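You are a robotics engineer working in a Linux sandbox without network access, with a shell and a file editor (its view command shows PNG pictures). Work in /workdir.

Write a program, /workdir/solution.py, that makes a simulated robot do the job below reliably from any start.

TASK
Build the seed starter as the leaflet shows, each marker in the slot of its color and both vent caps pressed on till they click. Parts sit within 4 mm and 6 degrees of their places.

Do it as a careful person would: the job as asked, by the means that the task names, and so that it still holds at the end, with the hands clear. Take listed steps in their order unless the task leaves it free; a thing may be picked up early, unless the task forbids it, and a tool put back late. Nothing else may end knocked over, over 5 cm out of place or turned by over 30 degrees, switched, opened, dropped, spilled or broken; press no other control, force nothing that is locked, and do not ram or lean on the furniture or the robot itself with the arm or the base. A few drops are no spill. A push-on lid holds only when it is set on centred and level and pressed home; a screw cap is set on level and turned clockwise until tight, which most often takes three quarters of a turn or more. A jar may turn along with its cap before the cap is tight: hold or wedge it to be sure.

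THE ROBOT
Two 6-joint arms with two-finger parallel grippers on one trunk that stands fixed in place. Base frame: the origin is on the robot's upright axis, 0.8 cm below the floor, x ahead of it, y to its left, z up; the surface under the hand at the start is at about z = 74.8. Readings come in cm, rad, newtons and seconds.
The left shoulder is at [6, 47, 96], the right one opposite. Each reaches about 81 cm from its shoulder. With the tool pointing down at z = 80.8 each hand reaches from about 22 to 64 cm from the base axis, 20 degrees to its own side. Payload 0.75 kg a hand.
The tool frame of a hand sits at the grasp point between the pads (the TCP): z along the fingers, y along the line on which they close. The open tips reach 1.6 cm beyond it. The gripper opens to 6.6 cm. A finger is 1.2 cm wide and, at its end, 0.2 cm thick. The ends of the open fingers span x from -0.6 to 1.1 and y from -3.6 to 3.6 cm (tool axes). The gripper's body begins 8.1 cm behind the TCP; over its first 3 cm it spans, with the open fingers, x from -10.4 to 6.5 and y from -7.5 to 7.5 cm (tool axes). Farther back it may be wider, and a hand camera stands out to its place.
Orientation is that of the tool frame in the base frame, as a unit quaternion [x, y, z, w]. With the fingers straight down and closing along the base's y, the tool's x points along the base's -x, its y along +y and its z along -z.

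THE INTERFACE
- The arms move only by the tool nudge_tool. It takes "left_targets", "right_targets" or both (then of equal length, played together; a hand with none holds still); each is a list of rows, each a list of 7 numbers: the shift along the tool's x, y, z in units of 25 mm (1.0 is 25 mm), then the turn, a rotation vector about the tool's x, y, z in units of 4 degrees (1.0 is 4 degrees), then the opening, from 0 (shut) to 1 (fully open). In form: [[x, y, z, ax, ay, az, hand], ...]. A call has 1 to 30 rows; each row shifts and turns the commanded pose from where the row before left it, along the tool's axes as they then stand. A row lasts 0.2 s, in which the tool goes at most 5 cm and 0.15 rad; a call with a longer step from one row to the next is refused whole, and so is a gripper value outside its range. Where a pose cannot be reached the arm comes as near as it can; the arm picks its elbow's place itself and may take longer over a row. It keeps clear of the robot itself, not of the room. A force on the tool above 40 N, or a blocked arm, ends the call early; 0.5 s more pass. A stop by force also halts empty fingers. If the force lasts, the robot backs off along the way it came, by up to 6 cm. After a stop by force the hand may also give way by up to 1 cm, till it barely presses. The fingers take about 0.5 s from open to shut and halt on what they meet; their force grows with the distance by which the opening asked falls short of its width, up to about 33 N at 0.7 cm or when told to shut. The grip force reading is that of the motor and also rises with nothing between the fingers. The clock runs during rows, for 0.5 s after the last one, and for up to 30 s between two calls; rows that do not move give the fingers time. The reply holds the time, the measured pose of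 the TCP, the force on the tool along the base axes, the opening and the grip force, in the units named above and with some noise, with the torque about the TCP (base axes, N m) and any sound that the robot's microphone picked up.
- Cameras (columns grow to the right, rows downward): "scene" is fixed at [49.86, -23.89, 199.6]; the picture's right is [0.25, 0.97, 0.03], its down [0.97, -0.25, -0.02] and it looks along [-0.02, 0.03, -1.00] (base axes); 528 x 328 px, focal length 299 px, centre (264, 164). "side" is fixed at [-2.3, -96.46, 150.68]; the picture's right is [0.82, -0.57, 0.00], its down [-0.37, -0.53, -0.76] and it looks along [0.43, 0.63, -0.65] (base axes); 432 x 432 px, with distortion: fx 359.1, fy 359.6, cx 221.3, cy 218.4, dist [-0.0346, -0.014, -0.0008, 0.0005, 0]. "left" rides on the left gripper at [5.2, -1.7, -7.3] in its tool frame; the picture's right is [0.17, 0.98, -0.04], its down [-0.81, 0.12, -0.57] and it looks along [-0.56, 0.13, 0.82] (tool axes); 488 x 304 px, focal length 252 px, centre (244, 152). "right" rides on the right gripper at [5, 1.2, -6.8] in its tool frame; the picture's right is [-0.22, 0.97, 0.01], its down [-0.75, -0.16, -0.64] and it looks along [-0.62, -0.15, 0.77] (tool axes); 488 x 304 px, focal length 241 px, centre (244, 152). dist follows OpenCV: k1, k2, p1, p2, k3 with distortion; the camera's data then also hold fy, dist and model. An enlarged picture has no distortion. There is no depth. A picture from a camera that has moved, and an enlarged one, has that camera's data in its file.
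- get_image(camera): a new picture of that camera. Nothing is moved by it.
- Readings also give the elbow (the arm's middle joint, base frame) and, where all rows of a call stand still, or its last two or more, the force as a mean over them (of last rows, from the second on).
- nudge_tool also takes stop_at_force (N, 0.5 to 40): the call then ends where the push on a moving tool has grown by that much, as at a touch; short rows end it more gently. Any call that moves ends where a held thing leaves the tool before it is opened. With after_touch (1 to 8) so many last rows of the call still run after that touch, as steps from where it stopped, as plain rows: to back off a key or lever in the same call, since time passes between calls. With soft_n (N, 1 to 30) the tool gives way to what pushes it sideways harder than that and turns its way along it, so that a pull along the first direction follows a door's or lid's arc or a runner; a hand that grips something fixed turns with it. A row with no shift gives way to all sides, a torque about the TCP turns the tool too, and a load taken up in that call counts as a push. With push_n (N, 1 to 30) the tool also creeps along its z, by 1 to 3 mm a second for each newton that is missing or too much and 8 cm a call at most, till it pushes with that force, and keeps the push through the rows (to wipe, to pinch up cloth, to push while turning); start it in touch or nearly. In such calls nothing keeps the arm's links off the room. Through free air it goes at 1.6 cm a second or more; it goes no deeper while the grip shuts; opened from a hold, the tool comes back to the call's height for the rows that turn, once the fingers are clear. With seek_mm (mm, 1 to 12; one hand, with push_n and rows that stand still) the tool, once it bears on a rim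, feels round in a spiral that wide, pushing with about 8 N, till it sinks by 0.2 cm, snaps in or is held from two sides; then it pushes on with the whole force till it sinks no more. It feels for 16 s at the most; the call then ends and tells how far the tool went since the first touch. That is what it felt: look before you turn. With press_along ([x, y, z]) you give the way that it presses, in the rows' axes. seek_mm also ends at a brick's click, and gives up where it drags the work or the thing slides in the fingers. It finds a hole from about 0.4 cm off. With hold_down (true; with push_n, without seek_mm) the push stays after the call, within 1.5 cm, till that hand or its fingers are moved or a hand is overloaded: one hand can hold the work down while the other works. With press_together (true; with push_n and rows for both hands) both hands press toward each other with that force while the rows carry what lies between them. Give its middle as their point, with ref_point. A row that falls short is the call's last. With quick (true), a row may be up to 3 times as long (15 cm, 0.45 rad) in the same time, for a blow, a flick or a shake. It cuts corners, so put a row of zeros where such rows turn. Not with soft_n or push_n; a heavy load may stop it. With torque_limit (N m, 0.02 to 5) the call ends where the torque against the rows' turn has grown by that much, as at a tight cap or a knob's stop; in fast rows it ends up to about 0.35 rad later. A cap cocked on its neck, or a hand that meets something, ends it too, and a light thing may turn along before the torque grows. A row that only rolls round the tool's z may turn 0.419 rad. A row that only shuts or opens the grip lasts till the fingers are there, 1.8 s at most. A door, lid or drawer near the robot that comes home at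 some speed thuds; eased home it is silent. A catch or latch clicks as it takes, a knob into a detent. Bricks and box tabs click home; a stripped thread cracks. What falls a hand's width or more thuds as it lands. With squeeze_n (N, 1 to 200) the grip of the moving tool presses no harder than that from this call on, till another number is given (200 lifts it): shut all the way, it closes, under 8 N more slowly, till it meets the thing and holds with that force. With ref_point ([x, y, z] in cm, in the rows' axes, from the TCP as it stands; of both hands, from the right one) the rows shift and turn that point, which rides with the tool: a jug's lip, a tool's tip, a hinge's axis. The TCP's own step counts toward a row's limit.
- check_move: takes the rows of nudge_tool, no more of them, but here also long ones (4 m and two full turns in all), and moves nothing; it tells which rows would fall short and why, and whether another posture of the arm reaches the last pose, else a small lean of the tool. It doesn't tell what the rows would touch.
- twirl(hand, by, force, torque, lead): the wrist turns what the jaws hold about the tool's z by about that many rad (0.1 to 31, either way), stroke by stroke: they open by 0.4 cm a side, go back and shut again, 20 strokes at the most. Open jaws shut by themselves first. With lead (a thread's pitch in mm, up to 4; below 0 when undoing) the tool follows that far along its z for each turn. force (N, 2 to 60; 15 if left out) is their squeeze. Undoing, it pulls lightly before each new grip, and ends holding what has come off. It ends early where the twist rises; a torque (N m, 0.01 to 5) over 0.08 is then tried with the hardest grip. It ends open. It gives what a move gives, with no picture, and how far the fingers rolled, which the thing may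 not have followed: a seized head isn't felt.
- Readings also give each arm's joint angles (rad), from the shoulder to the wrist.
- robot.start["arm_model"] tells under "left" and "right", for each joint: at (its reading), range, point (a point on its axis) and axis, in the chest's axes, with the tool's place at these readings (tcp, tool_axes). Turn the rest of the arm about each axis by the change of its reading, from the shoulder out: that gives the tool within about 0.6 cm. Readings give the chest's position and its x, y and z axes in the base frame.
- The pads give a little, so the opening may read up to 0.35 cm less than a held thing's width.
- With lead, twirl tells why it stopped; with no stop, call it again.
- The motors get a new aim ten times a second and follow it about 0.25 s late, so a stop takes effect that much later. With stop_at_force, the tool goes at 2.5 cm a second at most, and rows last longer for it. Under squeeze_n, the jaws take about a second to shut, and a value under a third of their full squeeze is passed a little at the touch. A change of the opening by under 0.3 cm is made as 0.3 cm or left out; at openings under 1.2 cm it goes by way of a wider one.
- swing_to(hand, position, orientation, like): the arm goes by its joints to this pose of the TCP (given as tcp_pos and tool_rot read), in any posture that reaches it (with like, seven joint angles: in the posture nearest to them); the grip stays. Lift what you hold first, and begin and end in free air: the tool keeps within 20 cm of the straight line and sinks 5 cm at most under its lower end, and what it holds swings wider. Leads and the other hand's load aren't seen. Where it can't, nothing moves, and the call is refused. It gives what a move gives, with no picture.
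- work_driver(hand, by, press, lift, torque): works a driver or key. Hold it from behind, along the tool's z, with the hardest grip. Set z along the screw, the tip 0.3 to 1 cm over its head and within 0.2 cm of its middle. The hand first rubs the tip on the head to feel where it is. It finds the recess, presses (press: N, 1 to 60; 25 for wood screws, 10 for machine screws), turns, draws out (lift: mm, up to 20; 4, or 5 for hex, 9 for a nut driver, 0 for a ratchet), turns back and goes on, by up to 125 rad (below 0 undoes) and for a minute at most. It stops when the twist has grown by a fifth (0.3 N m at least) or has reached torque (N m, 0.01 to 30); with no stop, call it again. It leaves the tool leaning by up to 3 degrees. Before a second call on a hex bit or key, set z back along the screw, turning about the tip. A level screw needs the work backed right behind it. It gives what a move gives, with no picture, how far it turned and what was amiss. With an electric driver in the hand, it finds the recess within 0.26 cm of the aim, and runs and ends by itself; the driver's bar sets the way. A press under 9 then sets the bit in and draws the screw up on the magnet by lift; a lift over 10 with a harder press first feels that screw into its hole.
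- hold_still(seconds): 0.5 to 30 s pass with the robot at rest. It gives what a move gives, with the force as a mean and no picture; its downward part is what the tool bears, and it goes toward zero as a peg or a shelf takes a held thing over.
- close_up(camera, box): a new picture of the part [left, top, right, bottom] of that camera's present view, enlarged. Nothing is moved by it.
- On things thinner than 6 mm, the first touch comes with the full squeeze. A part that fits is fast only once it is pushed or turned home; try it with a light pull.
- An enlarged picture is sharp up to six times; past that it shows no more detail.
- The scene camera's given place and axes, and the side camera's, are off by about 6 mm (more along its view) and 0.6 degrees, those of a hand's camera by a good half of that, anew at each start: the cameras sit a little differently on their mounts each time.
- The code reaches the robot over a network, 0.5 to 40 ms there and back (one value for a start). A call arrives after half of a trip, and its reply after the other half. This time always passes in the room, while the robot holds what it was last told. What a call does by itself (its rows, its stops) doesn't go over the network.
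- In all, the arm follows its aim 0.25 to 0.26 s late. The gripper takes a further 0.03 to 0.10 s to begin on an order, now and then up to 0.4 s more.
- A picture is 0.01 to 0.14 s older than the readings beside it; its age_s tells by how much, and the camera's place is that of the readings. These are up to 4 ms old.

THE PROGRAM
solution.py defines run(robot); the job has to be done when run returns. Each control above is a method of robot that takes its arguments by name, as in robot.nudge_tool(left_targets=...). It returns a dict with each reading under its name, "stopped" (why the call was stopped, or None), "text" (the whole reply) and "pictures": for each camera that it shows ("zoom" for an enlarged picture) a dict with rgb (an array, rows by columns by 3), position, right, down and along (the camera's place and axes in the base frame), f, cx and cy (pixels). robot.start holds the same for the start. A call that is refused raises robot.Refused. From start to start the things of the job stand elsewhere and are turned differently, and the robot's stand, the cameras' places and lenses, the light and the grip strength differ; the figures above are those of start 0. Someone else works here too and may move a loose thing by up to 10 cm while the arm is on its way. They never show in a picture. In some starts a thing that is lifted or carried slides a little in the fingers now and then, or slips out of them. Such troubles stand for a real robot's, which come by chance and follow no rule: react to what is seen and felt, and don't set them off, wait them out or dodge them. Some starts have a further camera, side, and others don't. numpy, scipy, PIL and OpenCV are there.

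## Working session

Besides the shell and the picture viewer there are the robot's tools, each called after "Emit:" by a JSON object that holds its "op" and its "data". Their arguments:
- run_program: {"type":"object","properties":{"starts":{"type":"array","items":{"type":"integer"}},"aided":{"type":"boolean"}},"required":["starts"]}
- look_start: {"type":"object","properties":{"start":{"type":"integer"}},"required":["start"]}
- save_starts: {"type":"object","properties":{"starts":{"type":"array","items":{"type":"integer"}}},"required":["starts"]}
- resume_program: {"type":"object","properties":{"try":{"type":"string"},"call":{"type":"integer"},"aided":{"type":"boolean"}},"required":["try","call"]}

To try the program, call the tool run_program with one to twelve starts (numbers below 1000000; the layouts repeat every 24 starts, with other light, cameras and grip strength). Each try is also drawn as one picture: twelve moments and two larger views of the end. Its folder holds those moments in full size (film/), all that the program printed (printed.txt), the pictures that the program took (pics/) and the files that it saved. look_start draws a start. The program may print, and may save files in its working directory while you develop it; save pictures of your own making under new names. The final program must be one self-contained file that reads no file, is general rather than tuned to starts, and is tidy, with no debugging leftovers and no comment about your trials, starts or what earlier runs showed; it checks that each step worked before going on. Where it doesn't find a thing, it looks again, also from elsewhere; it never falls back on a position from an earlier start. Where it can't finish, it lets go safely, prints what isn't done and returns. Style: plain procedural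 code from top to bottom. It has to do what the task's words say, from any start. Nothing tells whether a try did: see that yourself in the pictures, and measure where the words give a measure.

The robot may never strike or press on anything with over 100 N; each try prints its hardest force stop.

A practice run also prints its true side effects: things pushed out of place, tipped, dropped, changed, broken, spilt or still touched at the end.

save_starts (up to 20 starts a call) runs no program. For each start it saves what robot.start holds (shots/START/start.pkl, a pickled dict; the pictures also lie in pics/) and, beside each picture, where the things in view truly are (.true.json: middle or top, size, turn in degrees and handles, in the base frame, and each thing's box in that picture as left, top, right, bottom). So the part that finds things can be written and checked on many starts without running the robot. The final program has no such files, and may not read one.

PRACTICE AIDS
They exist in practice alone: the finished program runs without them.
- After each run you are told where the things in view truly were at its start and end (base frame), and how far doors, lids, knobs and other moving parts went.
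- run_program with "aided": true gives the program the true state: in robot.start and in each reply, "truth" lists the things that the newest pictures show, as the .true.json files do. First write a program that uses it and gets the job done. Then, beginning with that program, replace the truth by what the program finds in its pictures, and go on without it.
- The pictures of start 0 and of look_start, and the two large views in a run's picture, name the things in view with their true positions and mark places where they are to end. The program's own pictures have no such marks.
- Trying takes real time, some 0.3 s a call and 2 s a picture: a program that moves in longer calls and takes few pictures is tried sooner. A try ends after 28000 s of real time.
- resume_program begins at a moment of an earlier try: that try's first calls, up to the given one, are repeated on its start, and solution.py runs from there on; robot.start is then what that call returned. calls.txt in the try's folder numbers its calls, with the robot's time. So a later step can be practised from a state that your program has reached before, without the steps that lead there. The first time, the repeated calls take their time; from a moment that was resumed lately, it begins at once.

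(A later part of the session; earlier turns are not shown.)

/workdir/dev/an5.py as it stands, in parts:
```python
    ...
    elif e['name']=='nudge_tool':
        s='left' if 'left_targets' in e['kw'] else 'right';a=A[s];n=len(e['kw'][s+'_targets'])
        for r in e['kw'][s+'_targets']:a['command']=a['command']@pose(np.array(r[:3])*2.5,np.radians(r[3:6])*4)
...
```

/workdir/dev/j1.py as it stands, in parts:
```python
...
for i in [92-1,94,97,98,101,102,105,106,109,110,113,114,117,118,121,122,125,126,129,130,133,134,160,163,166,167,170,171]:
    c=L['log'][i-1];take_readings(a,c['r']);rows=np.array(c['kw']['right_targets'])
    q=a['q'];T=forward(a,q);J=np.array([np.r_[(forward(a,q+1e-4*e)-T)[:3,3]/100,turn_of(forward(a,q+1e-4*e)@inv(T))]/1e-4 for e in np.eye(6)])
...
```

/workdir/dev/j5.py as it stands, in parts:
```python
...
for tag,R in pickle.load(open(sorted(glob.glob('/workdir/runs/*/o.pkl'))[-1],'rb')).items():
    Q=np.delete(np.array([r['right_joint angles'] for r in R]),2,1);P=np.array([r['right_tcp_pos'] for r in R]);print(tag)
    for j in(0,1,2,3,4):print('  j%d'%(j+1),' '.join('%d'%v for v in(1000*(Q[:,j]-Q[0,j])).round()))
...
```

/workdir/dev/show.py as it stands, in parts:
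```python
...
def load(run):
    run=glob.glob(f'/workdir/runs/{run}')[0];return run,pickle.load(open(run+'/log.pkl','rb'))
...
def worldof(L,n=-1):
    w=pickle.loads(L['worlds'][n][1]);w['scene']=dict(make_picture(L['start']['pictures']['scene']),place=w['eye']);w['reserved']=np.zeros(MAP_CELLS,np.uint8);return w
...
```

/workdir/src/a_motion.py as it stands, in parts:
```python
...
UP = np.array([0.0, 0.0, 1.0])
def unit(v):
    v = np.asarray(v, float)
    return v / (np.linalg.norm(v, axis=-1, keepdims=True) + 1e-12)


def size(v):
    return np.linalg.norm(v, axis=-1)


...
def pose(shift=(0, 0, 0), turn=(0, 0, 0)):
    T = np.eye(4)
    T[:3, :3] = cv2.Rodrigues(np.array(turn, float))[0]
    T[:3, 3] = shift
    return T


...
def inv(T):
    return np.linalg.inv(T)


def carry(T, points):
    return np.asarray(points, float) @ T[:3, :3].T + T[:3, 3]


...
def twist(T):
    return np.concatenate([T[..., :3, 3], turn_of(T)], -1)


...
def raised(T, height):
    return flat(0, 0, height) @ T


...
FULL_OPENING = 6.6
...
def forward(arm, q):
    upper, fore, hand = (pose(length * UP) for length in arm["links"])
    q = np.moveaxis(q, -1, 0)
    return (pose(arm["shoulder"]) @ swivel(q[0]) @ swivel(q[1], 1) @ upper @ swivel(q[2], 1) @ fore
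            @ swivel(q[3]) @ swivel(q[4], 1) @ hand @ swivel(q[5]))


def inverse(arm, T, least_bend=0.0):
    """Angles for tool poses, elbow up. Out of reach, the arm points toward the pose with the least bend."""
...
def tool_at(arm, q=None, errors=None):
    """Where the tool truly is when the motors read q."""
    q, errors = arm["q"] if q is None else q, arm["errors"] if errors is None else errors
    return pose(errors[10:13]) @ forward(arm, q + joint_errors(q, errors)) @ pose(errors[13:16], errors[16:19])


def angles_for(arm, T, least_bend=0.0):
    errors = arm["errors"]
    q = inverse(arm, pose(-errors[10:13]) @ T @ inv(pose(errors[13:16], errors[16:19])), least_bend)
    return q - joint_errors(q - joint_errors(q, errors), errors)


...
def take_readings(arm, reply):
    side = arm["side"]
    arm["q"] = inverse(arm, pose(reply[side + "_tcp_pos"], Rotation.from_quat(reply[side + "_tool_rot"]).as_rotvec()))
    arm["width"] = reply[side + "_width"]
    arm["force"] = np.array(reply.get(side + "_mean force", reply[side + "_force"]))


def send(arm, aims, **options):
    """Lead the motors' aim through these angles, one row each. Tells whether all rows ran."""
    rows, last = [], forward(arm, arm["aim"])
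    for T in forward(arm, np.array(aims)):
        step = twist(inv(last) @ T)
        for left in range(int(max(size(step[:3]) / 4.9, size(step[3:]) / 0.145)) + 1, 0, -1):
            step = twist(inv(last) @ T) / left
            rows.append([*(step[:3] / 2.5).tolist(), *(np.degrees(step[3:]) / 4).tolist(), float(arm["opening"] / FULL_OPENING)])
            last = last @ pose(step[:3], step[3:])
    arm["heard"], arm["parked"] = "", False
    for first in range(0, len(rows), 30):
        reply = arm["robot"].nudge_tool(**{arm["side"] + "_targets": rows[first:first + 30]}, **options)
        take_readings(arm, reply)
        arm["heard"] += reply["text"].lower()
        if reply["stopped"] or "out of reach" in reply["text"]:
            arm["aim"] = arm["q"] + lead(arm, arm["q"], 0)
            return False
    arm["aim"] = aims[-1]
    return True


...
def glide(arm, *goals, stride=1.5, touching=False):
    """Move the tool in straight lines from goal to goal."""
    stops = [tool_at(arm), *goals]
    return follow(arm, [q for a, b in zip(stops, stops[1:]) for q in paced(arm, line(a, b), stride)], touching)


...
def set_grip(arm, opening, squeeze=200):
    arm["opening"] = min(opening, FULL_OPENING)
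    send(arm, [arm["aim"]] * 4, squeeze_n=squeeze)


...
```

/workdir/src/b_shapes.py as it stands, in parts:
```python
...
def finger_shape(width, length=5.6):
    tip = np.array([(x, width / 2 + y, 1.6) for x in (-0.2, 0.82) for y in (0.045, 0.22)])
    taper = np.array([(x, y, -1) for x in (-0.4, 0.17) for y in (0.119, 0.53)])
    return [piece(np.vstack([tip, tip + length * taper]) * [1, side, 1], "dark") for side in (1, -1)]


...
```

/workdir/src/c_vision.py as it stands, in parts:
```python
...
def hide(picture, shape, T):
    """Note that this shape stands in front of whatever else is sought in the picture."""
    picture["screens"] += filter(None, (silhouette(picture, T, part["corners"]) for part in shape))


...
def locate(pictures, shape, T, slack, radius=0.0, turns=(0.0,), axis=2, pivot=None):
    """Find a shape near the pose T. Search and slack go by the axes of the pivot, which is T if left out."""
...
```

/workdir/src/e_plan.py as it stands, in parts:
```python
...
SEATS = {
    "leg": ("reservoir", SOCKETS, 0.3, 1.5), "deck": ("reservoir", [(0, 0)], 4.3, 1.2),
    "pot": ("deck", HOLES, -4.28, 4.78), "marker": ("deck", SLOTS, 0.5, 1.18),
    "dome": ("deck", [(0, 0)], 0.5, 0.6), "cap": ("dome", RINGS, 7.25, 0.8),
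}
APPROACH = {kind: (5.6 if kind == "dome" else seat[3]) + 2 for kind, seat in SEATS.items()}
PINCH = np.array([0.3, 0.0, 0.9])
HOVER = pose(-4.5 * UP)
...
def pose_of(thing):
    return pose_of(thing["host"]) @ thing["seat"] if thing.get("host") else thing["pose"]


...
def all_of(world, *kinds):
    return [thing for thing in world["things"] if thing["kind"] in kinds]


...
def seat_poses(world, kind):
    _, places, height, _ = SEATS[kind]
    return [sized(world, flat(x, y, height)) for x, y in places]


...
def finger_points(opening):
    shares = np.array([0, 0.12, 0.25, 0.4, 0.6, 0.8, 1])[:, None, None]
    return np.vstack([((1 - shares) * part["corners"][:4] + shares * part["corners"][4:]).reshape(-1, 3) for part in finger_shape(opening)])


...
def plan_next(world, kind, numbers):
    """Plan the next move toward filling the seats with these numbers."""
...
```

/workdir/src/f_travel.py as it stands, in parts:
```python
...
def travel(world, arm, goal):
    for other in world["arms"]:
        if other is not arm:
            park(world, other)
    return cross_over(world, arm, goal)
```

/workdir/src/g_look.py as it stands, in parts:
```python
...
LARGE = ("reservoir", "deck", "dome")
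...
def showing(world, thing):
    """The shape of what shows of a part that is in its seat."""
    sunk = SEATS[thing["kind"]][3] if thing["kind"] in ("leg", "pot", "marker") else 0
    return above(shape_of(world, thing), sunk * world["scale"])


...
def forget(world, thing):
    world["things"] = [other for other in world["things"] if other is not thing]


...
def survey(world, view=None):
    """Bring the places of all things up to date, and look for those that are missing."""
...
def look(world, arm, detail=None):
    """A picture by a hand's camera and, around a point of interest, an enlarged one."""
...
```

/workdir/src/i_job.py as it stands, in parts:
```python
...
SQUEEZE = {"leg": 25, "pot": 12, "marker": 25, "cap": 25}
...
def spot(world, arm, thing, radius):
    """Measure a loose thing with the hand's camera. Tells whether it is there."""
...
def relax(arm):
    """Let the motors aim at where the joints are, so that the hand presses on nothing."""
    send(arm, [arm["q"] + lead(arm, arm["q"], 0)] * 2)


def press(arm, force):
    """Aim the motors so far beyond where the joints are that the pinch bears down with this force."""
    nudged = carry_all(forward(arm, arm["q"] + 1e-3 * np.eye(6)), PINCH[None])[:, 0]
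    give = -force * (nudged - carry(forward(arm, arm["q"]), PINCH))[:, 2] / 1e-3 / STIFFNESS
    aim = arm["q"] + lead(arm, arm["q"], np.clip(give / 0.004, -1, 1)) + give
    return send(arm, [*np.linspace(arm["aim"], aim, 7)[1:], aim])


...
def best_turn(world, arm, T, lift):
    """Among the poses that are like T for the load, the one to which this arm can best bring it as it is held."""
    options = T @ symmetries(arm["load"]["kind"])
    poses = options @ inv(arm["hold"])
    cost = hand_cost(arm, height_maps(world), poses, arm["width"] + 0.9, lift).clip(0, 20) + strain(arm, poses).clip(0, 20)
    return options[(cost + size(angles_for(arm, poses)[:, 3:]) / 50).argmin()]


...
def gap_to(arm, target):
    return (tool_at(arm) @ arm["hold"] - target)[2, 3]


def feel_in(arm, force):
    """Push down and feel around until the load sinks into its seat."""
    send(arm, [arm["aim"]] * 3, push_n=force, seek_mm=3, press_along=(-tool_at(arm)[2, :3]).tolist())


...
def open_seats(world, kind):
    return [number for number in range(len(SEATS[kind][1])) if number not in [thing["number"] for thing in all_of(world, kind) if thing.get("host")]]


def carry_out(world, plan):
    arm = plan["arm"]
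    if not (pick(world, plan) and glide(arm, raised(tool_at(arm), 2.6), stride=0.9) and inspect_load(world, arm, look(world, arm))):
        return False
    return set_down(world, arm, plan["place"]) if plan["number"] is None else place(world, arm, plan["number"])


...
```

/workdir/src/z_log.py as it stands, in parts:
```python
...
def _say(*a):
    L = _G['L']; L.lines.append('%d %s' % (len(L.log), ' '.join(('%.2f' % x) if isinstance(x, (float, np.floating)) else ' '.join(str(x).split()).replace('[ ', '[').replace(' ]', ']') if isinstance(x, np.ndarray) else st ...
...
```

```bash
cd /workdir && ./ed <<'E'
ed('a', '"load": None, "hold": None,', '"load": None, "hold": None, "gauge": 0.0,',
 ('def settle', 'def set_grip'), '''def settle(arm, goal, tolerance=0.2):
    for _ in range(3):
        miss = twist(inv(goal) @ tool_at(arm))
        if size(miss[:3]) < tolerance and size(miss[3:]) < tolerance / 8:
            break
        glide(arm, goal)


def shift(arm, *steps, stride=0.4):
    """Move on by these steps without turning, which is the finest motion that the arm has."""
    tool, aims = tool_at(arm), []
    start = pose(-forward(arm, angles_for(arm, tool))[:3, 3]) @ forward(arm, arm["aim"])
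    for step in steps:
        count = int(size(step) / stride) + 1
        for _ in range(count):
            tool = pose(step / count) @ tool
            aims.append(inverse(arm, pose(forward(arm, angles_for(arm, tool))[:3, 3]) @ start))
        aims.append(aims[-1])
    return send(arm, aims)


def jaw_width(arm):
    return arm["gauge"] if arm["load"] else arm["width"]


''')
ed('f', 'finger_points(arm["width"]), finger_points(max(arm["width"], arm["opening"]))', 'finger_points(jaw_width(arm)), finger_points(max(jaw_width(arm), arm["opening"]))')
ed('g', 'hide(picture, finger_shape(arm["width"], 7.5), tool_at(arm))', 'hide(picture, finger_shape(jaw_width(arm), 7.5), tool_at(arm))')
ed('i', 'SQUEEZE = {"leg": 25, "pot": 12, "marker": 25, "cap": 25}', 'SQUEEZE = {"pot": 12}',
 ('def inspect_load', 'def relax'), '''def inspect_load(world, arm, pictures, play=1.0, sunk=False):
    """Measure how the load sits in the fingers; from then on it hides what lies behind it in these pictures."""
    tool, shape = tool_at(arm), (showing if sunk else shape_of)(world, arm["load"])
    found = locate(pictures, shape, tool @ arm["hold"], play * np.array([0.2, 0.06, 0.15, 0.04, 0.12, 0.04]),
                   0.5 * play, play * np.arange(-0.3, 0.31, 0.06), 1, tool @ pose(PINCH))
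    if found["share"] > 0.4:
        arm["hold"] = inv(tool) @ found["pose"]
    for picture in pictures:
        hide(picture, shape, tool @ arm["hold"])
    return found["share"] > 0.4


''',
 ('def let_go', 'def best_turn'), '''def let_go(world, arm):
    """Open the jaws and back off; the load is noted where it was held."""
    thing, width = arm["load"], jaw_width(arm)
    relax(arm)
    if thing:
        thing["pose"], arm["load"] = tool_at(arm) @ arm["hold"], None
        world["things"].append(thing)
    set_grip(arm, width + 1.2)
    shift(arm, tool_at(arm)[:3, :3] @ HOVER[:3, 3], stride=1.0)
    return thing


def pick(world, plan):
    arm, thing, grip = plan["arm"], plan["thing"], plan["grip"]
    arm["opening"] = min(plan["width"] + 1.8, FULL_OPENING)
    if not travel(world, arm, thing["pose"] @ grip @ HOVER):
        return False
    for distance, radius in ((1.8, 2.0), (0.0, 0.5)):
        if not spot(world, arm, thing, radius):
            forget(world, thing)
            return False
        settle(arm, thing["pose"] @ grip @ pose(-distance * UP), 0.2 + distance / 10)
    set_grip(arm, 0.0, SQUEEZE.get(thing["kind"], 200))
    if not plan["width"] - 0.6 < arm["width"] < plan["width"] + 0.3:
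        let_go(world, arm)
        return False
    hold = inv(tool_at(arm)) @ thing["pose"]
    arm.update(load=thing, gauge=plan["width"], hold=pose(-carry(hold @ grip, PINCH) * [0, 1, 0]) @ hold)
    forget(world, thing)
    return True


''',
 'arm["width"] + 0.9, lift)', 'arm["gauge"] + 0.8, lift)',
 ('    settle(arm, raised(T, 1) @', '    let_go(world, arm)["pose"]'), '''    settle(arm, raised(T, 1) @ inv(arm["hold"]), 0.3)
    shift(arm, -(gap_to(arm, T) + 0.25) * UP)
''',
 ('def lower_into', 'def open_seats'), '''def miss_of(arm, target):
    return twist(inv(target) @ tool_at(arm) @ arm["hold"])


def lower_into(arm, target, depth):
    """Come in slantwise, which takes up the joints' play, then go down; on a rim, feel for the way in."""
    mouth = raised(target, depth + 0.2)
    outward = unit((mouth[:3, 3] - arm["shoulder"]) * [1, 1, 0])
    slant = 0.3 * (outward + np.cross(UP, outward)) - 0.5 * UP
    if not glide(arm, *[pose(-share * slant) @ mouth @ inv(arm["hold"]) for share in (2.2, 1)], stride=0.7):
        return False
    _say('   slant', miss_of(arm, target))
    steps, level = [(mouth - tool_at(arm) @ arm["hold"])[:3, 3]], depth + 0.2
    for lower in (depth - 0.7, *np.arange(depth - 2.2, 0.5, -1.5), -0.4):
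        if lower < level and not shift(arm, *steps, (lower - level) * UP):
            return False
        steps, level = [], min(level, lower)
        _say('   down', level, miss_of(arm, target), arm["force"].round())
        if gap_to(arm, target) > max(level, 0) + 0.35:
            feel_in(arm, 10)
            level = gap_to(arm, target)
            _say('   felt', miss_of(arm, target), arm["force"].round())
            if level > depth - 0.3:
                return False
    press(arm, 10)
    _say('   pressed', miss_of(arm, target), arm["force"].round())
    return gap_to(arm, target) < 0.3


def line_up(world, arm, host, seat):
    """Hold the load over its seat and measure both. Gives the seat's pose as this arm sees it."""
    kind, target = arm["load"]["kind"], pose_of(host) @ seat
    back = pose((0 if kind in LARGE else -1) * UP)
    for _ in range(3):
        before = target @ inv(arm["hold"])
        goal = raised(before, APPROACH[kind] - 0.8) @ back
        if not (glide(arm, goal) if size((goal - tool_at(arm))[:2].ravel() * np.tile([8, 8, 8, 1], 2)) < 3 else travel(world, arm, goal)):
            return None
        target = (seat_from_above if kind in LARGE else seat_from_hand)(world, arm, host, seat)
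        if target is None or size(twist(inv(before) @ target @ inv(arm["hold"])) * [1, 1, 1, 12, 12, 12]) < 0.7:
            break
    return target


def place(world, arm, number):
    thing, kind = arm["load"], arm["load"]["kind"]
    host, depth = all_of(world, SEATS[kind][0])[0], SEATS[kind][3] * world["scale"]
    seat = inv(pose_of(host)) @ best_turn(world, arm, pose_of(host) @ seat_poses(world, kind)[number], APPROACH[kind])
    for _ in range(4):
        target = line_up(world, arm, host, seat)
        if target is None:
            return False
        if lower_into(arm, target, depth):
            inspect_load(world, arm, look(world, arm), sunk=True)
            _say('   seated', miss_of(arm, target))
            if gap_to(arm, target) < 0.4:
                break
        relax(arm)
        shift(arm, (depth + 1 - gap_to(arm, target)) * UP)
    else:
        return False
    if kind == "cap":
        for force in (15, 22, 30):
            press(arm, force)
            _say('   pressed', miss_of(arm, target), arm["force"].round())
    let_go(world, arm)
    locate(look(world, arm, target[:3, 3] + depth * UP), showing(world, thing), target, (0.1, 0.1, 1, 0.05, 0.05, 0.01))
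    thing.update(host=host, seat=seat, number=number)
    return True


''',
 'glide(arm, raised(tool_at(arm), 2.6), stride=0.9)', 'glide(arm, raised(tool_at(arm), 2.6), stride=0.9)',
 ('def fill_seats', ''), '''def fill_seats(world, kind):
    for _ in range(4):
        survey(world)
        while open_seats(world, kind):
            plan = plan_next(world, kind, open_seats(world, kind))
            if not (plan and carry_out(world, plan)):
                break
        else:
            return True
        if any(arm["load"] for arm in world["arms"]):
            break
    return False


''')
E
./mk; python3 - <<'E'
import json,glob,collections
c=collections.Counter()
for f in glob.glob('/workdir/shots/*/pics/*scene.true.json'):
    d=json.load(open(f))
    for t in (d if isinstance(d,list) else d.get('things',d)):
        c[(t['name'],round(t['size'][2]) if 'size' in t else None)]+=1
print(c); print(t)
E
```

```text
Counter({('sown pot', 6): 152, ('deck leg', 5): 118, ('water reservoir', 3): 30, ('pot deck', 2): 18, ('tomato marker', 5): 18, ('squash marker', 5): 18, ('basil marker', 5): 18, ('carrot marker', 5): 18, ('radish marker', 5): 18, ('pot deck', 3): 12, ('tomato marker', 6): 12, ('squash marker', 6): 12, ('basil marker', 6): 12, ('carrot marker', 6): 12, ('radish marker', 6): 12})
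{'name': 'radish marker', 'centre': [45.9, -40.5, 77.2], 'size': [2.8, 0.3, 5.3], 'yaw': -69.0, 'tilt': 3, 'foot_top_z': [74.5, 79.8]}
```

Emit:
{"op": "run_program", "data": {"starts": [1,2,6,8]}}

```text
start 1: the program ran to its end; ended at 262 s after 171 calls; force stops 0; side effects: ss leg2 is still touched; picture: runs/024_start1/film.png
truly, at the start (base frame, cm): water reservoir middle [55.4, -1.9, 75.2], turned 21.0 degrees; deck leg middle [45.5, -17.0, 76.2], turned -149.0 degrees; deck leg middle [38.4, -14.7, 76.2], turned -141.0 degrees; deck leg middle [39.0, -39.8, 76.2], turned -147.0 degrees; deck leg middle [38.0, -32.1, 76.2], turned -177.0 degrees; pot deck middle [64.5, 32.2, 75.0], turned -69.0 degrees; sown pot middle [33.6, 25.9, 76.7], turned 4.0 degrees; tomato marker middle [44.8, -36.7, 77.2], turned -69.0 degrees; sown pot middle [47.1, 26.7, 76.7], turned -57.0 degrees; squash marker middle [40.5, -25.6, 77.2], turned -69.0 degrees; sown pot middle [29.0, 38.0, 76.7], turned -142.0 degrees; basil marker middle [47.4, -44.2, 77.2], turned -69.0 degrees; sown pot middle [48.4, 17.0, 76.7], turned 171.0 degrees; carrot marker middle [41.9, -29.3, 77.2], turned -69.0 degrees; sown pot middle [36.5, 14.7, 76.7], turned -12.0 degrees; radish marker middle [45.9, -40.5, 77.2], turned -69.0 degrees
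truly, at the end (base frame, cm): water reservoir middle [45.6, -3.4, 75.2], turned 22.0 degrees; deck leg middle [56.4, -2.8, 76.6], turned -66.0 degrees; deck leg middle [49.8, -18.6, 76.2], turned -140.0 degrees; deck leg middle [34.1, -4.5, 79.9], turned -50.0 degrees; deck leg middle [53.9, 3.6, 76.6], turned -79.0 degrees; pot deck middle [64.5, 32.2, 75.0], turned -69.0 degrees; sown pot middle [33.6, 25.9, 76.7], turned 4.0 degrees; tomato marker middle [44.8, -36.7, 77.2], turned -69.0 degrees; sown pot middle [47.1, 26.7, 76.7], turned -57.0 degrees; squash marker middle [40.5, -25.6, 77.2], turned -69.0 degrees; sown pot middle [29.0, 38.0, 76.7], turned -142.0 degrees; basil marker middle [47.4, -44.2, 77.2], turned -69.0 degrees; sown pot middle [48.4, 17.0, 76.7], turned 171.0 degrees; carrot marker middle [41.9, -29.3, 77.2], turned -69.0 degrees; sown pot middle [36.5, 14.7, 76.7], turned -12.0 degrees; radish marker middle [45.9, -40.5, 77.2], turned -69.0 degrees

start 2: the program ran to its end; ended at 214 s after 137 calls; force stops 0; side effects: ss leg2 is still touched; picture: runs/024_start2/film.png
truly, at the start (base frame, cm): water reservoir middle [44.3, -9.4, 76.0], turned -110.0 degrees; deck leg middle [37.9, -52.7, 77.0], turned 111.0 degrees; deck leg middle [31.4, -1.4, 77.0], turned -83.0 degrees; deck leg middle [26.9, -25.6, 77.0], turned -137.0 degrees; deck leg middle [35.9, -26.1, 77.0], turned -24.0 degrees; pot deck middle [66.0, 20.7, 75.8], turned 1.0 degrees; sown pot middle [40.2, 8.8, 77.5], turned -101.0 degrees; tomato marker middle [32.7, -42.6, 78.0], turned -105.0 degrees; sown pot middle [35.1, 30.2, 77.5], turned 158.0 degrees; squash marker middle [35.7, -31.3, 78.0], turned -105.0 degrees; sown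 pot middle [31.7, 17.2, 77.5], turned -30.0 degrees; basil marker middle [30.5, -50.0, 78.0], turned -105.0 degrees; sown pot middle [61.4, -16.8, 77.5], turned 52.0 degrees; carrot marker middle [34.7, -35.0, 78.0], turned -105.0 degrees; sown pot middle [31.3, 6.8, 77.5], turned 161.0 degrees; radish marker middle [31.5, -46.3, 78.0], turned -103.0 degrees
truly, at the end (base frame, cm): water reservoir middle [43.2, -8.4, 76.0], turned -99.0 degrees; deck leg middle [37.9, -52.7, 77.0], turned 111.0 degrees; deck leg middle [31.4, -1.4, 77.0], turned -83.0 degrees; deck leg middle [38.4, -17.0, 81.4], turned -55.0 degrees; deck leg middle [48.1, 0.9, 77.4], turned 91.0 degrees; pot deck middle [66.0, 20.7, 75.8], turned 1.0 degrees; sown pot middle [40.2, 8.8, 77.5], turned -101.0 degrees; tomato marker middle [32.7, -42.6, 78.0], turned -105.0 degrees; sown pot middle [35.1, 30.2, 77.5], turned 158.0 degrees; squash marker middle [35.7, -31.3, 78.0], turned -105.0 degrees; sown pot middle [31.7, 17.2, 77.5], turned -30.0 degrees; basil marker middle [30.5, -50.0, 78.0], turned -105.0 degrees; sown pot middle [61.4, -16.8, 77.5], turned 52.0 degrees; carrot marker middle [34.7, -35.0, 78.0], turned -105.0 degrees; sown pot middle [31.3, 6.8, 77.5], turned 161.0 degrees; radish marker middle [31.5, -46.3, 78.0], turned -103.0 degrees

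start 6: the program ran to its end; ended at 205 s after 132 calls; force stops 0; side effects: ss leg2 is still touched; picture: runs/024_start6/film.png
truly, at the start (base frame, cm): water reservoir middle [47.6, 4.3, 75.7], turned -110.0 degrees; deck leg middle [38.1, -28.8, 76.8], turned -152.0 degrees; deck leg middle [59.9, -4.2, 76.8], turned 46.0 degrees; deck leg middle [26.1, -26.5, 76.8], turned 68.0 degrees; deck leg middle [25.2, -17.4, 76.8], turned 34.0 degrees; pot deck middle [71.3, 37.4, 75.5], turned 178.0 degrees; sown pot middle [37.4, 20.5, 77.3], turned 75.0 degrees; tomato marker middle [31.0, -28.6, 77.9], turned -108.0 degrees; sown pot middle [54.2, 24.6, 77.3], turned -5.0 degrees; squash marker middle [35.0, -16.1, 77.9], turned -108.0 degrees; sown pot middle [47.1, 36.3, 77.3], turned -115.0 degrees; basil marker middle [28.0, -36.8, 77.9], turned -108.0 degrees; sown pot middle [46.1, 26.4, 77.3], turned -90.0 degrees; carrot marker middle [33.6, -20.3, 77.9], turned -108.0 degrees; sown pot middle [49.8, 51.5, 77.3], turned 66.0 degrees; radish marker middle [29.3, -32.7, 77.9], turned -108.0 degrees
truly, at the end (base frame, cm): water reservoir middle [43.9, 2.4, 75.7], turned -118.0 degrees; deck leg middle [38.1, -28.8, 76.8], turned -152.0 degrees; deck leg middle [41.9, -9.7, 80.9], turned 116.0 degrees; deck leg middle [25.2, -17.4, 76.8], turned 34.0 degrees; pot deck middle [71.3, 37.4, 75.5], turned 178.0 degrees; sown pot middle [37.4, 20.5, 77.3], turned 75.0 degrees; tomato marker middle [31.0, -28.6, 77.9], turned -108.0 degrees; sown pot middle [54.2, 24.6, 77.3], turned -5.0 degrees; squash marker middle [35.0, -16.1, 77.9], turned -108.0 degrees; sown pot middle [47.1, 36.3, 77.3], turned -115.0 degrees;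 basil marker middle [28.0, -36.8, 77.9], turned -108.0 degrees; sown pot middle [46.1, 26.4, 77.3], turned -90.0 degrees; carrot marker middle [33.6, -20.3, 77.9], turned -108.0 degrees; sown pot middle [49.8, 51.5, 77.3], turned 66.0 degrees; radish marker middle [29.3, -32.7, 77.9], turned -108.0 degrees; sown pot middle [66.6, 17.2, 77.3], turned 78.0 degrees

start 8: the program ran to its end; ended at 260 s after 175 calls; force stops 0; side effects: ss leg3 is still touched; picture: runs/024_start8/film.png
truly, at the start (base frame, cm): water reservoir middle [48.0, 0.6, 75.2], turned 70.0 degrees; deck leg middle [66.0, -8.4, 76.2], turned 91.0 degrees; deck leg middle [63.1, -4.2, 76.2], turned -112.0 degrees; deck leg middle [45.3, -23.3, 76.2], turned 169.0 degrees; deck leg middle [27.1, -15.5, 76.2], turned 146.0 degrees; pot deck middle [67.1, 28.9, 75.0], turned 174.0 degrees; sown pot middle [31.7, 18.9, 76.7], turned -94.0 degrees; tomato marker middle [28.8, -34.2, 77.2], turned -103.0 degrees; sown pot middle [49.8, 26.7, 76.7], turned 62.0 degrees; squash marker middle [32.0, -22.7, 77.2], turned -106.0 degrees; sown pot middle [34.4, 8.6, 76.7], turned 105.0 degrees; basil marker middle [26.6, -41.9, 77.2], turned -106.0 degrees; sown pot middle [36.1, 31.0, 76.7], turned 0.0 degrees; carrot marker middle [31.0, -26.6, 77.2], turned -106.0 degrees; sown pot middle [39.8, 20.6, 76.7], turned -75.0 degrees; radish marker middle [27.7, -38.1, 77.2], turned -106.0 degrees
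truly, at the end (base frame, cm): water reservoir middle [36.8, -1.0, 75.2], turned 79.0 degrees; deck leg middle [35.4, 9.7, 76.6], turned 141.0 degrees; deck leg middle [42.1, 8.4, 76.6], turned -78.0 degrees; deck leg middle [45.3, -23.3, 76.2], turned 169.0 degrees; deck leg middle [26.9, -15.4, 78.8], turned 146.0 degrees; pot deck middle [67.1, 28.9, 75.0], turned 174.0 degrees; sown pot middle [31.7, 18.9, 76.7], turned -94.0 degrees; sown pot middle [49.8, 26.7, 76.7], turned 62.0 degrees; squash marker middle [32.0, -22.7, 77.2], turned -106.0 degrees; sown pot middle [53.6, -22.0, 76.7], turned 90.0 degrees; basil marker middle [26.6, -41.9, 77.2], turned -106.0 degrees; sown pot middle [36.1, 31.0, 76.7], turned 0.0 degrees; carrot marker middle [31.0, -26.6, 77.2], turned -106.0 degrees; sown pot middle [39.8, 20.6, 76.7], turned -75.0 degrees; sown pot middle [43.7, 33.4, 76.7], turned 76.0 degrees; aster marker middle [29.9, -30.4, 77.2], turned -106.0 degrees
```

```bash
cd /workdir && for s in 1 2 6 8; do echo == $s; grep -v "sight\|SURVEY\|spot" runs/024_start$s/trace.txt | cut -c1-150 | tail -n 32; done
```

```text
== 1
126     fit#50 seat_from_hand 0.83 116 [-0.23 0.11 0.04] [0.2 -0.3 0.9]
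126     fit#51 seat_from_hand 0.88 53 [0.03 -0.06 0.] [0. -0. -0.]
127    slant [-0.71 0.17 1.84 0.01 0. -0.]
128    down 0.73 [-0.06 0.12 0.52 0.01 0. -0.] [-9. -8. 4.]
129    down -0.40 [0.12 -0.04 -0.08 0.01 -0. -0.01] [-11. -12. 6.]
130    pressed [0.11 -0.07 -0.1 -0. 0.01 0.] [-5. -3. 12.]
131     fit#52 inspect_load 0.70 19 [-0.12 0.13 -0.] [1.8 1.4 -0.]
131    seated [-0.01 0.05 -0.08 0.03 0.03 0.]
136     fit#53 place 0.85 92 [0.05 -0.01 0.] [0.5 0.6 -0.]
136  place ok
136 PICK leg right [46. -17.] lean 0.50 w 1.33 to 1
142  picked width 1.20
144     fit#56 inspect_load 0.70 28 [0.01 0.03 0.02] [0.1 -0.6 -0.2]
147     fit#57 inspect_load 0.83 82 [-0.01 -0. -0.01] [-0.4 0.2 -0.7]
147     fit#58 seat_from_hand 0.83 81 [-0.09 -0.31 0.12] [0.2 -0.1 -0.9]
147     fit#59 seat_from_hand 0.80 56 [0.06 -0.04 0.] [-0. 0. 0.]
148    slant [-0.71 -0.08 2. -0. 0.01 -0.]
149    down 0.73 [0.18 -0.13 1.28 -0.01 0. -0.] [-11. -10. 8.]
150   TEXT the right tool went since the first touch: [-0.02, -0.03, -1.44] | stopped in row 3 (right hand): it sank and bears again, or is held from 
150    felt [0.25 -0.21 -0.18 -0.03 -0.02 0.01] [-0. -1. 7.]
151    down -0.40 [0.26 -0.21 -0.18 -0.03 -0.02 0.01] [-1. 0. 4.]
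152    pressed [0.28 -0.22 -0.21 -0.03 -0.03 -0.] [-3. -3. 13.]
153     fit#60 inspect_load 1.00 29 [-0.2 0.19 0.] [3.2 3.5 -0.1]
153    seated [0.07 -0.02 -0.2 0.03 0.03 -0.]
158     fit#61 place 0.83 90 [0.05 -0. -0.08] [0.8 0.6 0.]
158  place ok
158 PICK leg right [39. -40.] lean 0.25 w 1.33 to 2
166  picked width 1.20
168     fit#64 inspect_load 1.00 32 [-0.02 0.06 -0.02] [-0.2 0.1 0.]
171     fit#65 inspect_load 0.35 29 [0.04 -0.06 -0.07] [-2.8 -3. 0.2]
171  place FAILED
171 END real 273 cpu 31
== 2
77    slid [0.41 0.03 -0.06 -0.01 -0. -0.01] [6. 7. -2.]
81  slide ok
93 PICK leg right [36. -26.] lean 0.50 w 1.30 to 1
102  picked width 1.15
104     fit#40 inspect_load 0.69 20 [0.02 -0.06 -0.] [-1.6 0. -0.1]
107     fit#41 inspect_load 0.87 68 [-0.03 0.09 0.08] [0.9 0.4 -0.2]
107     fit#42 seat_from_hand 0.94 72 [0.1 -0.16 0.1] [-0.2 -0.3 -0.4]
107     fit#43 seat_from_hand 0.89 51 [0.05 -0.03 -0.] [0. 0. 0.]
108    slant [-0.41 0.01 2.18 0. -0. 0.]
109    down 0.69 [0.17 -0.19 1.43 -0.01 -0.01 0.] [-7. -9. 7.]
110   TEXT the right tool went since the first touch: [0.0, -0.06, -0.63] | stopped in row 3 (right hand): it sank and bears again, or is held from tw
110    felt [0.2 -0.28 0.8 -0.04 -0.03 -0.] [-1. -2. 9.]
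111    down -0.40 [0.33 -0.47 0.76 -0.05 -0.03 -0.] [-6. -5. 7.]
112   TEXT the right tool went since the first touch: [-0.25, -0.3, -0.89] | stopped in row 3 (right hand): it sank and bears again, or is held from t
112    felt [0.24 -0.24 -0.08 -0.08 -0.06 0.] [-1. -1. 10.]
113    pressed [0.22 -0.27 -0.1 -0.09 -0.05 0.01] [0. 3. 13.]
114     fit#44 inspect_load 0.83 20 [-0.24 0.47 0.07] [7.2 3.7 0.]
114    seated [-0.04 0.18 -0.07 0.03 0.01 0.01]
119     fit#45 place 0.84 76 [-0.04 0.15 0.07] [-1.1 -0.6 -0.]
119  place ok
119 PICK leg right [27. -25.] lean 0.13 w 1.30 to 2
126  picked width 1.15
128     fit#48 inspect_load 0.92 22 [0.01 0.05 -0.01] [0.6 0.3 -0.1]
131     fit#49 inspect_load 0.41 29 [0.09 -0.09 -0.19] [-2.9 -10.2 0.3]
131     fit#50 seat_from_hand 0.92 166 [-0.1 0.25 0.12] [-0.3 -0.2 0.9]
131     fit#51 seat_from_hand 0.92 45 [0.09 -0.03 0.] [0. 0. -0.]
134     fit#52 inspect_load 0.45 29 [0.04 0.03 -0.08] [-0.5 -3.5 -0.1]
134     fit#53 seat_from_hand 0.87 170 [-0.08 -0.02 0.1] [-0.2 -0.2 0.1]
134     fit#54 seat_from_hand 0.81 42 [0.05 -0.05 -0.] [0. 0. 0.]
137     fit#55 inspect_load 0.34 22 [0.01 -0.01 -0.04] [-1. -1.5 -0.3]
137  place FAILED
137 END real 233 cpu 30
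== 6
68 CAL table 74.01 scale 1.0489 prior 3.23 res [0 1 2 1 1 2 1 1 1 4 2 2 2 4 4 4 4 5]
68 PICK reservoir left [47. 4.] lean 0.13 w 0.84 to None
77  picked width 0.38
78    slid [-0.91 0.03 -0.02 -0. 0. 0.02] [7. -7. 0.]
82  slide ok
93 PICK leg right [60. -4.] lean 0.75 w 1.47 to 0
102  picked width 1.31
104     fit#40 inspect_load 0.65 32 [-0.07 -0.05 0.04] [0.7 0.4 -0.4]
107     fit#41 inspect_load 0.93 122 [-0.06 -0.12 0.05] [-1.8 0.3 -0.6]
107     fit#42 seat_from_hand 0.87 85 [-0.03 0.03 0.29] [-0. -0.3 -0.1]
107     fit#43 seat_from_hand 0.91 68 [-0.01 -0.03 -0.] [0. -0. -0.]
108    slant [-0.08 -0.67 1.85 -0.01 0.01 0.]
109    down 0.87 [0.08 0.24 1.54 -0. 0. 0.01] [-5. -9. 6.]
110   TEXT the right tool went since the first touch: [0.06, 0.05, -0.83] | stopped in row 3 (right hand): it sank and bears again, or is held from tw
110    felt [0.25 0.51 0.72 0.02 -0.01 -0.] [-5. -7. 7.]
111    down -0.40 [0.29 0.65 0.71 0.03 -0.01 0.] [-4. -6. 5.]
112   TEXT the right tool went since the first touch: [-0.04, -0.12, -0.82] | stopped in row 3 (right hand): it sank and bears again, or is held from 
112    felt [0.36 0.75 -0.11 0.07 -0.03 0.] [-2. -3. 8.]
113    pressed [0.38 0.74 -0.12 0.05 -0.04 0.01] [-3. -5. 15.]
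114     fit#44 inspect_load 0.84 32 [-0.31 -0.53 0.06] [-5.7 2.9 -0.2]
114    seated [0.08 0.2 -0.13 -0.05 0.01 0.]
119     fit#45 place 0.81 93 [-0.01 0.04 -0.08] [-1. 0.8 0.]
119  place ok
119 PICK leg right [26. -27.] lean 0.00 w 1.47 to 3
127  picked width 1.31
129     fit#48 inspect_load 0.92 24 [-0.11 0.05 -0.04] [0.7 1.1 0.1]
132     fit#49 inspect_load 0.40 29 [0.01 -0. -0.01] [0.8 -2.1 -0.2]
132  place FAILED
132 END real 219 cpu 29
== 8
131     fit#46 seat_from_hand 0.84 114 [0.18 -0.34 -0.07] [-0.2 -0.3 -0.9]
131     fit#47 seat_from_hand 0.92 80 [0.05 0.04 0.] [-0. -0. -0.]
132    slant [0.03 -0.31 2.3 0. -0. -0.]
133    down 0.73 [0.22 0.14 1.42 0.01 -0.01 -0.] [-6. -9. 8.]
134   TEXT the right tool went since the first touch: [-0.01, -0.08, -1.45] | stopped in row 3 (right hand): it sank and bears again, or is held from 
134    felt [0.22 0.1 -0.01 0.02 -0.03 -0.01] [-3. -5. 8.]
135    down -0.40 [0.25 0.14 0.04 0.02 -0.03 -0.] [-1. -2. 2.]
136    pressed [0.26 0.12 -0. -0. -0.04 0.02] [2. 3. 12.]
137     fit#48 inspect_load 0.52 15 [-0.14 -0.12 -0.06] [-0.5 0.9 0.]
137    seated [0.07 -0.02 -0.11 -0.01 -0.03 0.02]
142     fit#49 place 0.76 82 [-0.01 -0.08 -0.06] [0.6 -0.3 -0.]
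142  place ok
142 PICK leg right [66. -8.] lean 0.75 w 1.33 to 0
150  picked width 1.20
152     fit#52 inspect_load 0.53 21 [-0.03 -0.01 0.04] [-0.4 0.5 -0.1]
155     fit#53 inspect_load 0.86 85 [-0.01 -0.01 -0.01] [-0.5 0.3 -0.]
155     fit#54 seat_from_hand 0.78 110 [-0.06 0.31 -0.09] [-0.3 -0.1 1.]
155     fit#55 seat_from_hand 0.91 86 [0.07 0.06 0.] [-0. -0. 0.]
156    slant [0.02 -0.45 2.29 0. -0.01 -0.01]
157    down 0.73 [0.19 0.07 1.42 0.01 -0.01 -0.01] [-6. -13. 11.]
158   TEXT the right tool went since the first touch: [-0.01, -0.06, -1.45] | stopped in row 3 (right hand): it sank and bears again, or is held from 
158    felt [0.26 0.08 0. 0.02 -0.05 -0.01] [-1. -4. 8.]
159    down -0.40 [0.26 0.09 0. 0.02 -0.05 -0.01] [-3. -6. 3.]
160    pressed [0.25 0.04 -0. -0.01 -0.06 0.02] [4. 7. 13.]
161     fit#56 inspect_load 0.61 17 [-0. -0.01 -0.05] [0.5 -0.3 -0.1]
161    seated [0.23 0.05 -0.07 -0. -0.07 0.01]
166     fit#57 place 0.73 77 [0.04 -0.08 -0.04] [-0.6 0.5 0.]
166  place ok
166 PICK leg right [27. -15.] lean 0.13 w 1.33 to 2
173  picked width 1.18
175     fit#60 inspect_load 0.38 9 [0.05 0.14 -0.05] [3.7 -0.8 0.1]
175 END real 271 cpu 30
```

```bash
cd /workdir && cat > dev/jt.py <<'E'
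"""jt.py RUN from to : aims and joints"""
from show import *
run,L=load(sys.argv[1].replace('_','_start'));w=worldof(L);A={a['side']:a for a in w['arms']}
def tp(r,s):return pose(r[s+'_tcp_pos'],Rotation.from_quat(r[s+'_tool_rot']).as_rotvec())
last={}
for i,c in enumerate(L['log'],1):
    if c['name']!='nudge_tool':continue
    s='left' if 'left_targets' in c['kw'] else 'right';a=A[s];T=tp(c['r'],s)
    if int(sys.argv[2])<=i<=int(sys.argv[3]):
        D=np.eye(4)
        for r in c['kw'][s+'_targets']:D=D@pose(2.5*np.array(r[:3]),np.radians(4*np.array(r[3:6])))
        T0=last[s];q0=inverse(a,T0)
        print(i,len(c['kw'][s+'_targets']),'cmd',(T0@D-T0)[:3,3].round(2),(1000*(inverse(a,T0@D)-q0)).round(),'got',(T-T0)[:3,3].round(2),(1000*(inverse(a,T)-q0)).round(),'q',q0.round(2))
    last[s]=T
E
cd dev; python3 jt.py 024_8 132 133;python3 jt.py 024_8 156 157; python3 jt.py 024_6 108 109; python3 jt.py 024_1 127 129;python3 jt.py 024_1 148 149; python3 show.py 024_1 65 64 024_2 49 48 024_6 49 024_8 60
```

```text
132 12 cmd [ 0.37  0.64 -0.8 ] [  -2.   27.   11.  195.  -65. -175.] got [ 0.39  0.39 -1.11] [  -5.   29.   17.  200.  -64. -180.] q [ 0.91  1.04  1.07  0.69  0.44 -1.06]
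133 7 cmd [-0.23  0.2  -1.58] [  6.  34.  -7.  51. -20. -51.] got [-0.12  0.45 -0.89] [  7.  26. -14.  37. -17. -35.] q [ 0.9   1.07  1.09  0.89  0.38 -1.24]
156 8 cmd [-0.04  0.42 -1.6 ] [ -4.  50. -34.  49.  14. -42.] got [ 0.08  0.43 -1.58] [ -5.  50. -32.  56.   8. -49.] q [ 0.95  1.01  1.13  0.89  0.56 -1.4 ]
157 8 cmd [-0.4   0.24 -1.56] [  9.  31.  -2.  36. -23. -37.] got [-0.3   0.43 -0.87] [  8.  23.  -7.  35. -16. -31.] q [ 0.95  1.06  1.09  0.94  0.57 -1.45]
108 8 cmd [ 0.49  0.34 -0.7 ] [ -9.  28. -18.  58. -32. -49.] got [ 0.39  0.18 -1.1 ] [-10.  29.  -8.  68. -35. -60.] q [ 0.96  1.24  0.61  0.19  0.54 -0.23]
109 7 cmd [ 0.03  0.68 -0.98] [  6.  50. -68. -16.  16.  21.] got [ 0.09  0.9  -0.3 ] [  7.  48. -84. -17.  27.  23.] q [ 0.95  1.27  0.6   0.26  0.5  -0.28]
127 8 cmd [ 0.41  0.88 -0.81] [ -2.  49. -63.  41.   7. -50.] got [ 0.58  0.42 -1.02] [-10.  45. -50.  52.   1. -65.] q [ 0.77  1.14  0.82  0.16  0.56 -0.22]
128 7 cmd [ 0.07  0.73 -1.12] [  8.  45. -51. -11.   4.  17.] got [-0.01  0.68 -1.31] [  8.  46. -49.  -9.   5.  16.] q [ 0.76  1.18  0.77  0.22  0.56 -0.28]
129 4 cmd [ 0.01 -0.02 -1.12] [ -0.  20.  -1.   7. -19.  -8.] got [ 0.14  0.18 -0.6 ] [  1.  19. -15.   1.  -9.   3.] q [ 0.77  1.23  0.72  0.21  0.56 -0.27]
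148 7 cmd [ 0.39  0.64 -0.79] [  1.  40. -49.   9.   2.  -4.] got [ 0.56 -0.19 -1.18] [ -9.  35. -29.   4.  -2.   1.] q [ 0.72  1.13  0.76 -0.04  0.74  0.08]
149 8 cmd [ 0.03  0.7  -1.28] [  9.  44. -42.  -6.  -1.  13.] got [ 0.17  0.87 -0.72] [  9.  42. -57.  -5.  11.   9.] q [ 0.72  1.17  0.74 -0.03  0.73  0.08]
```

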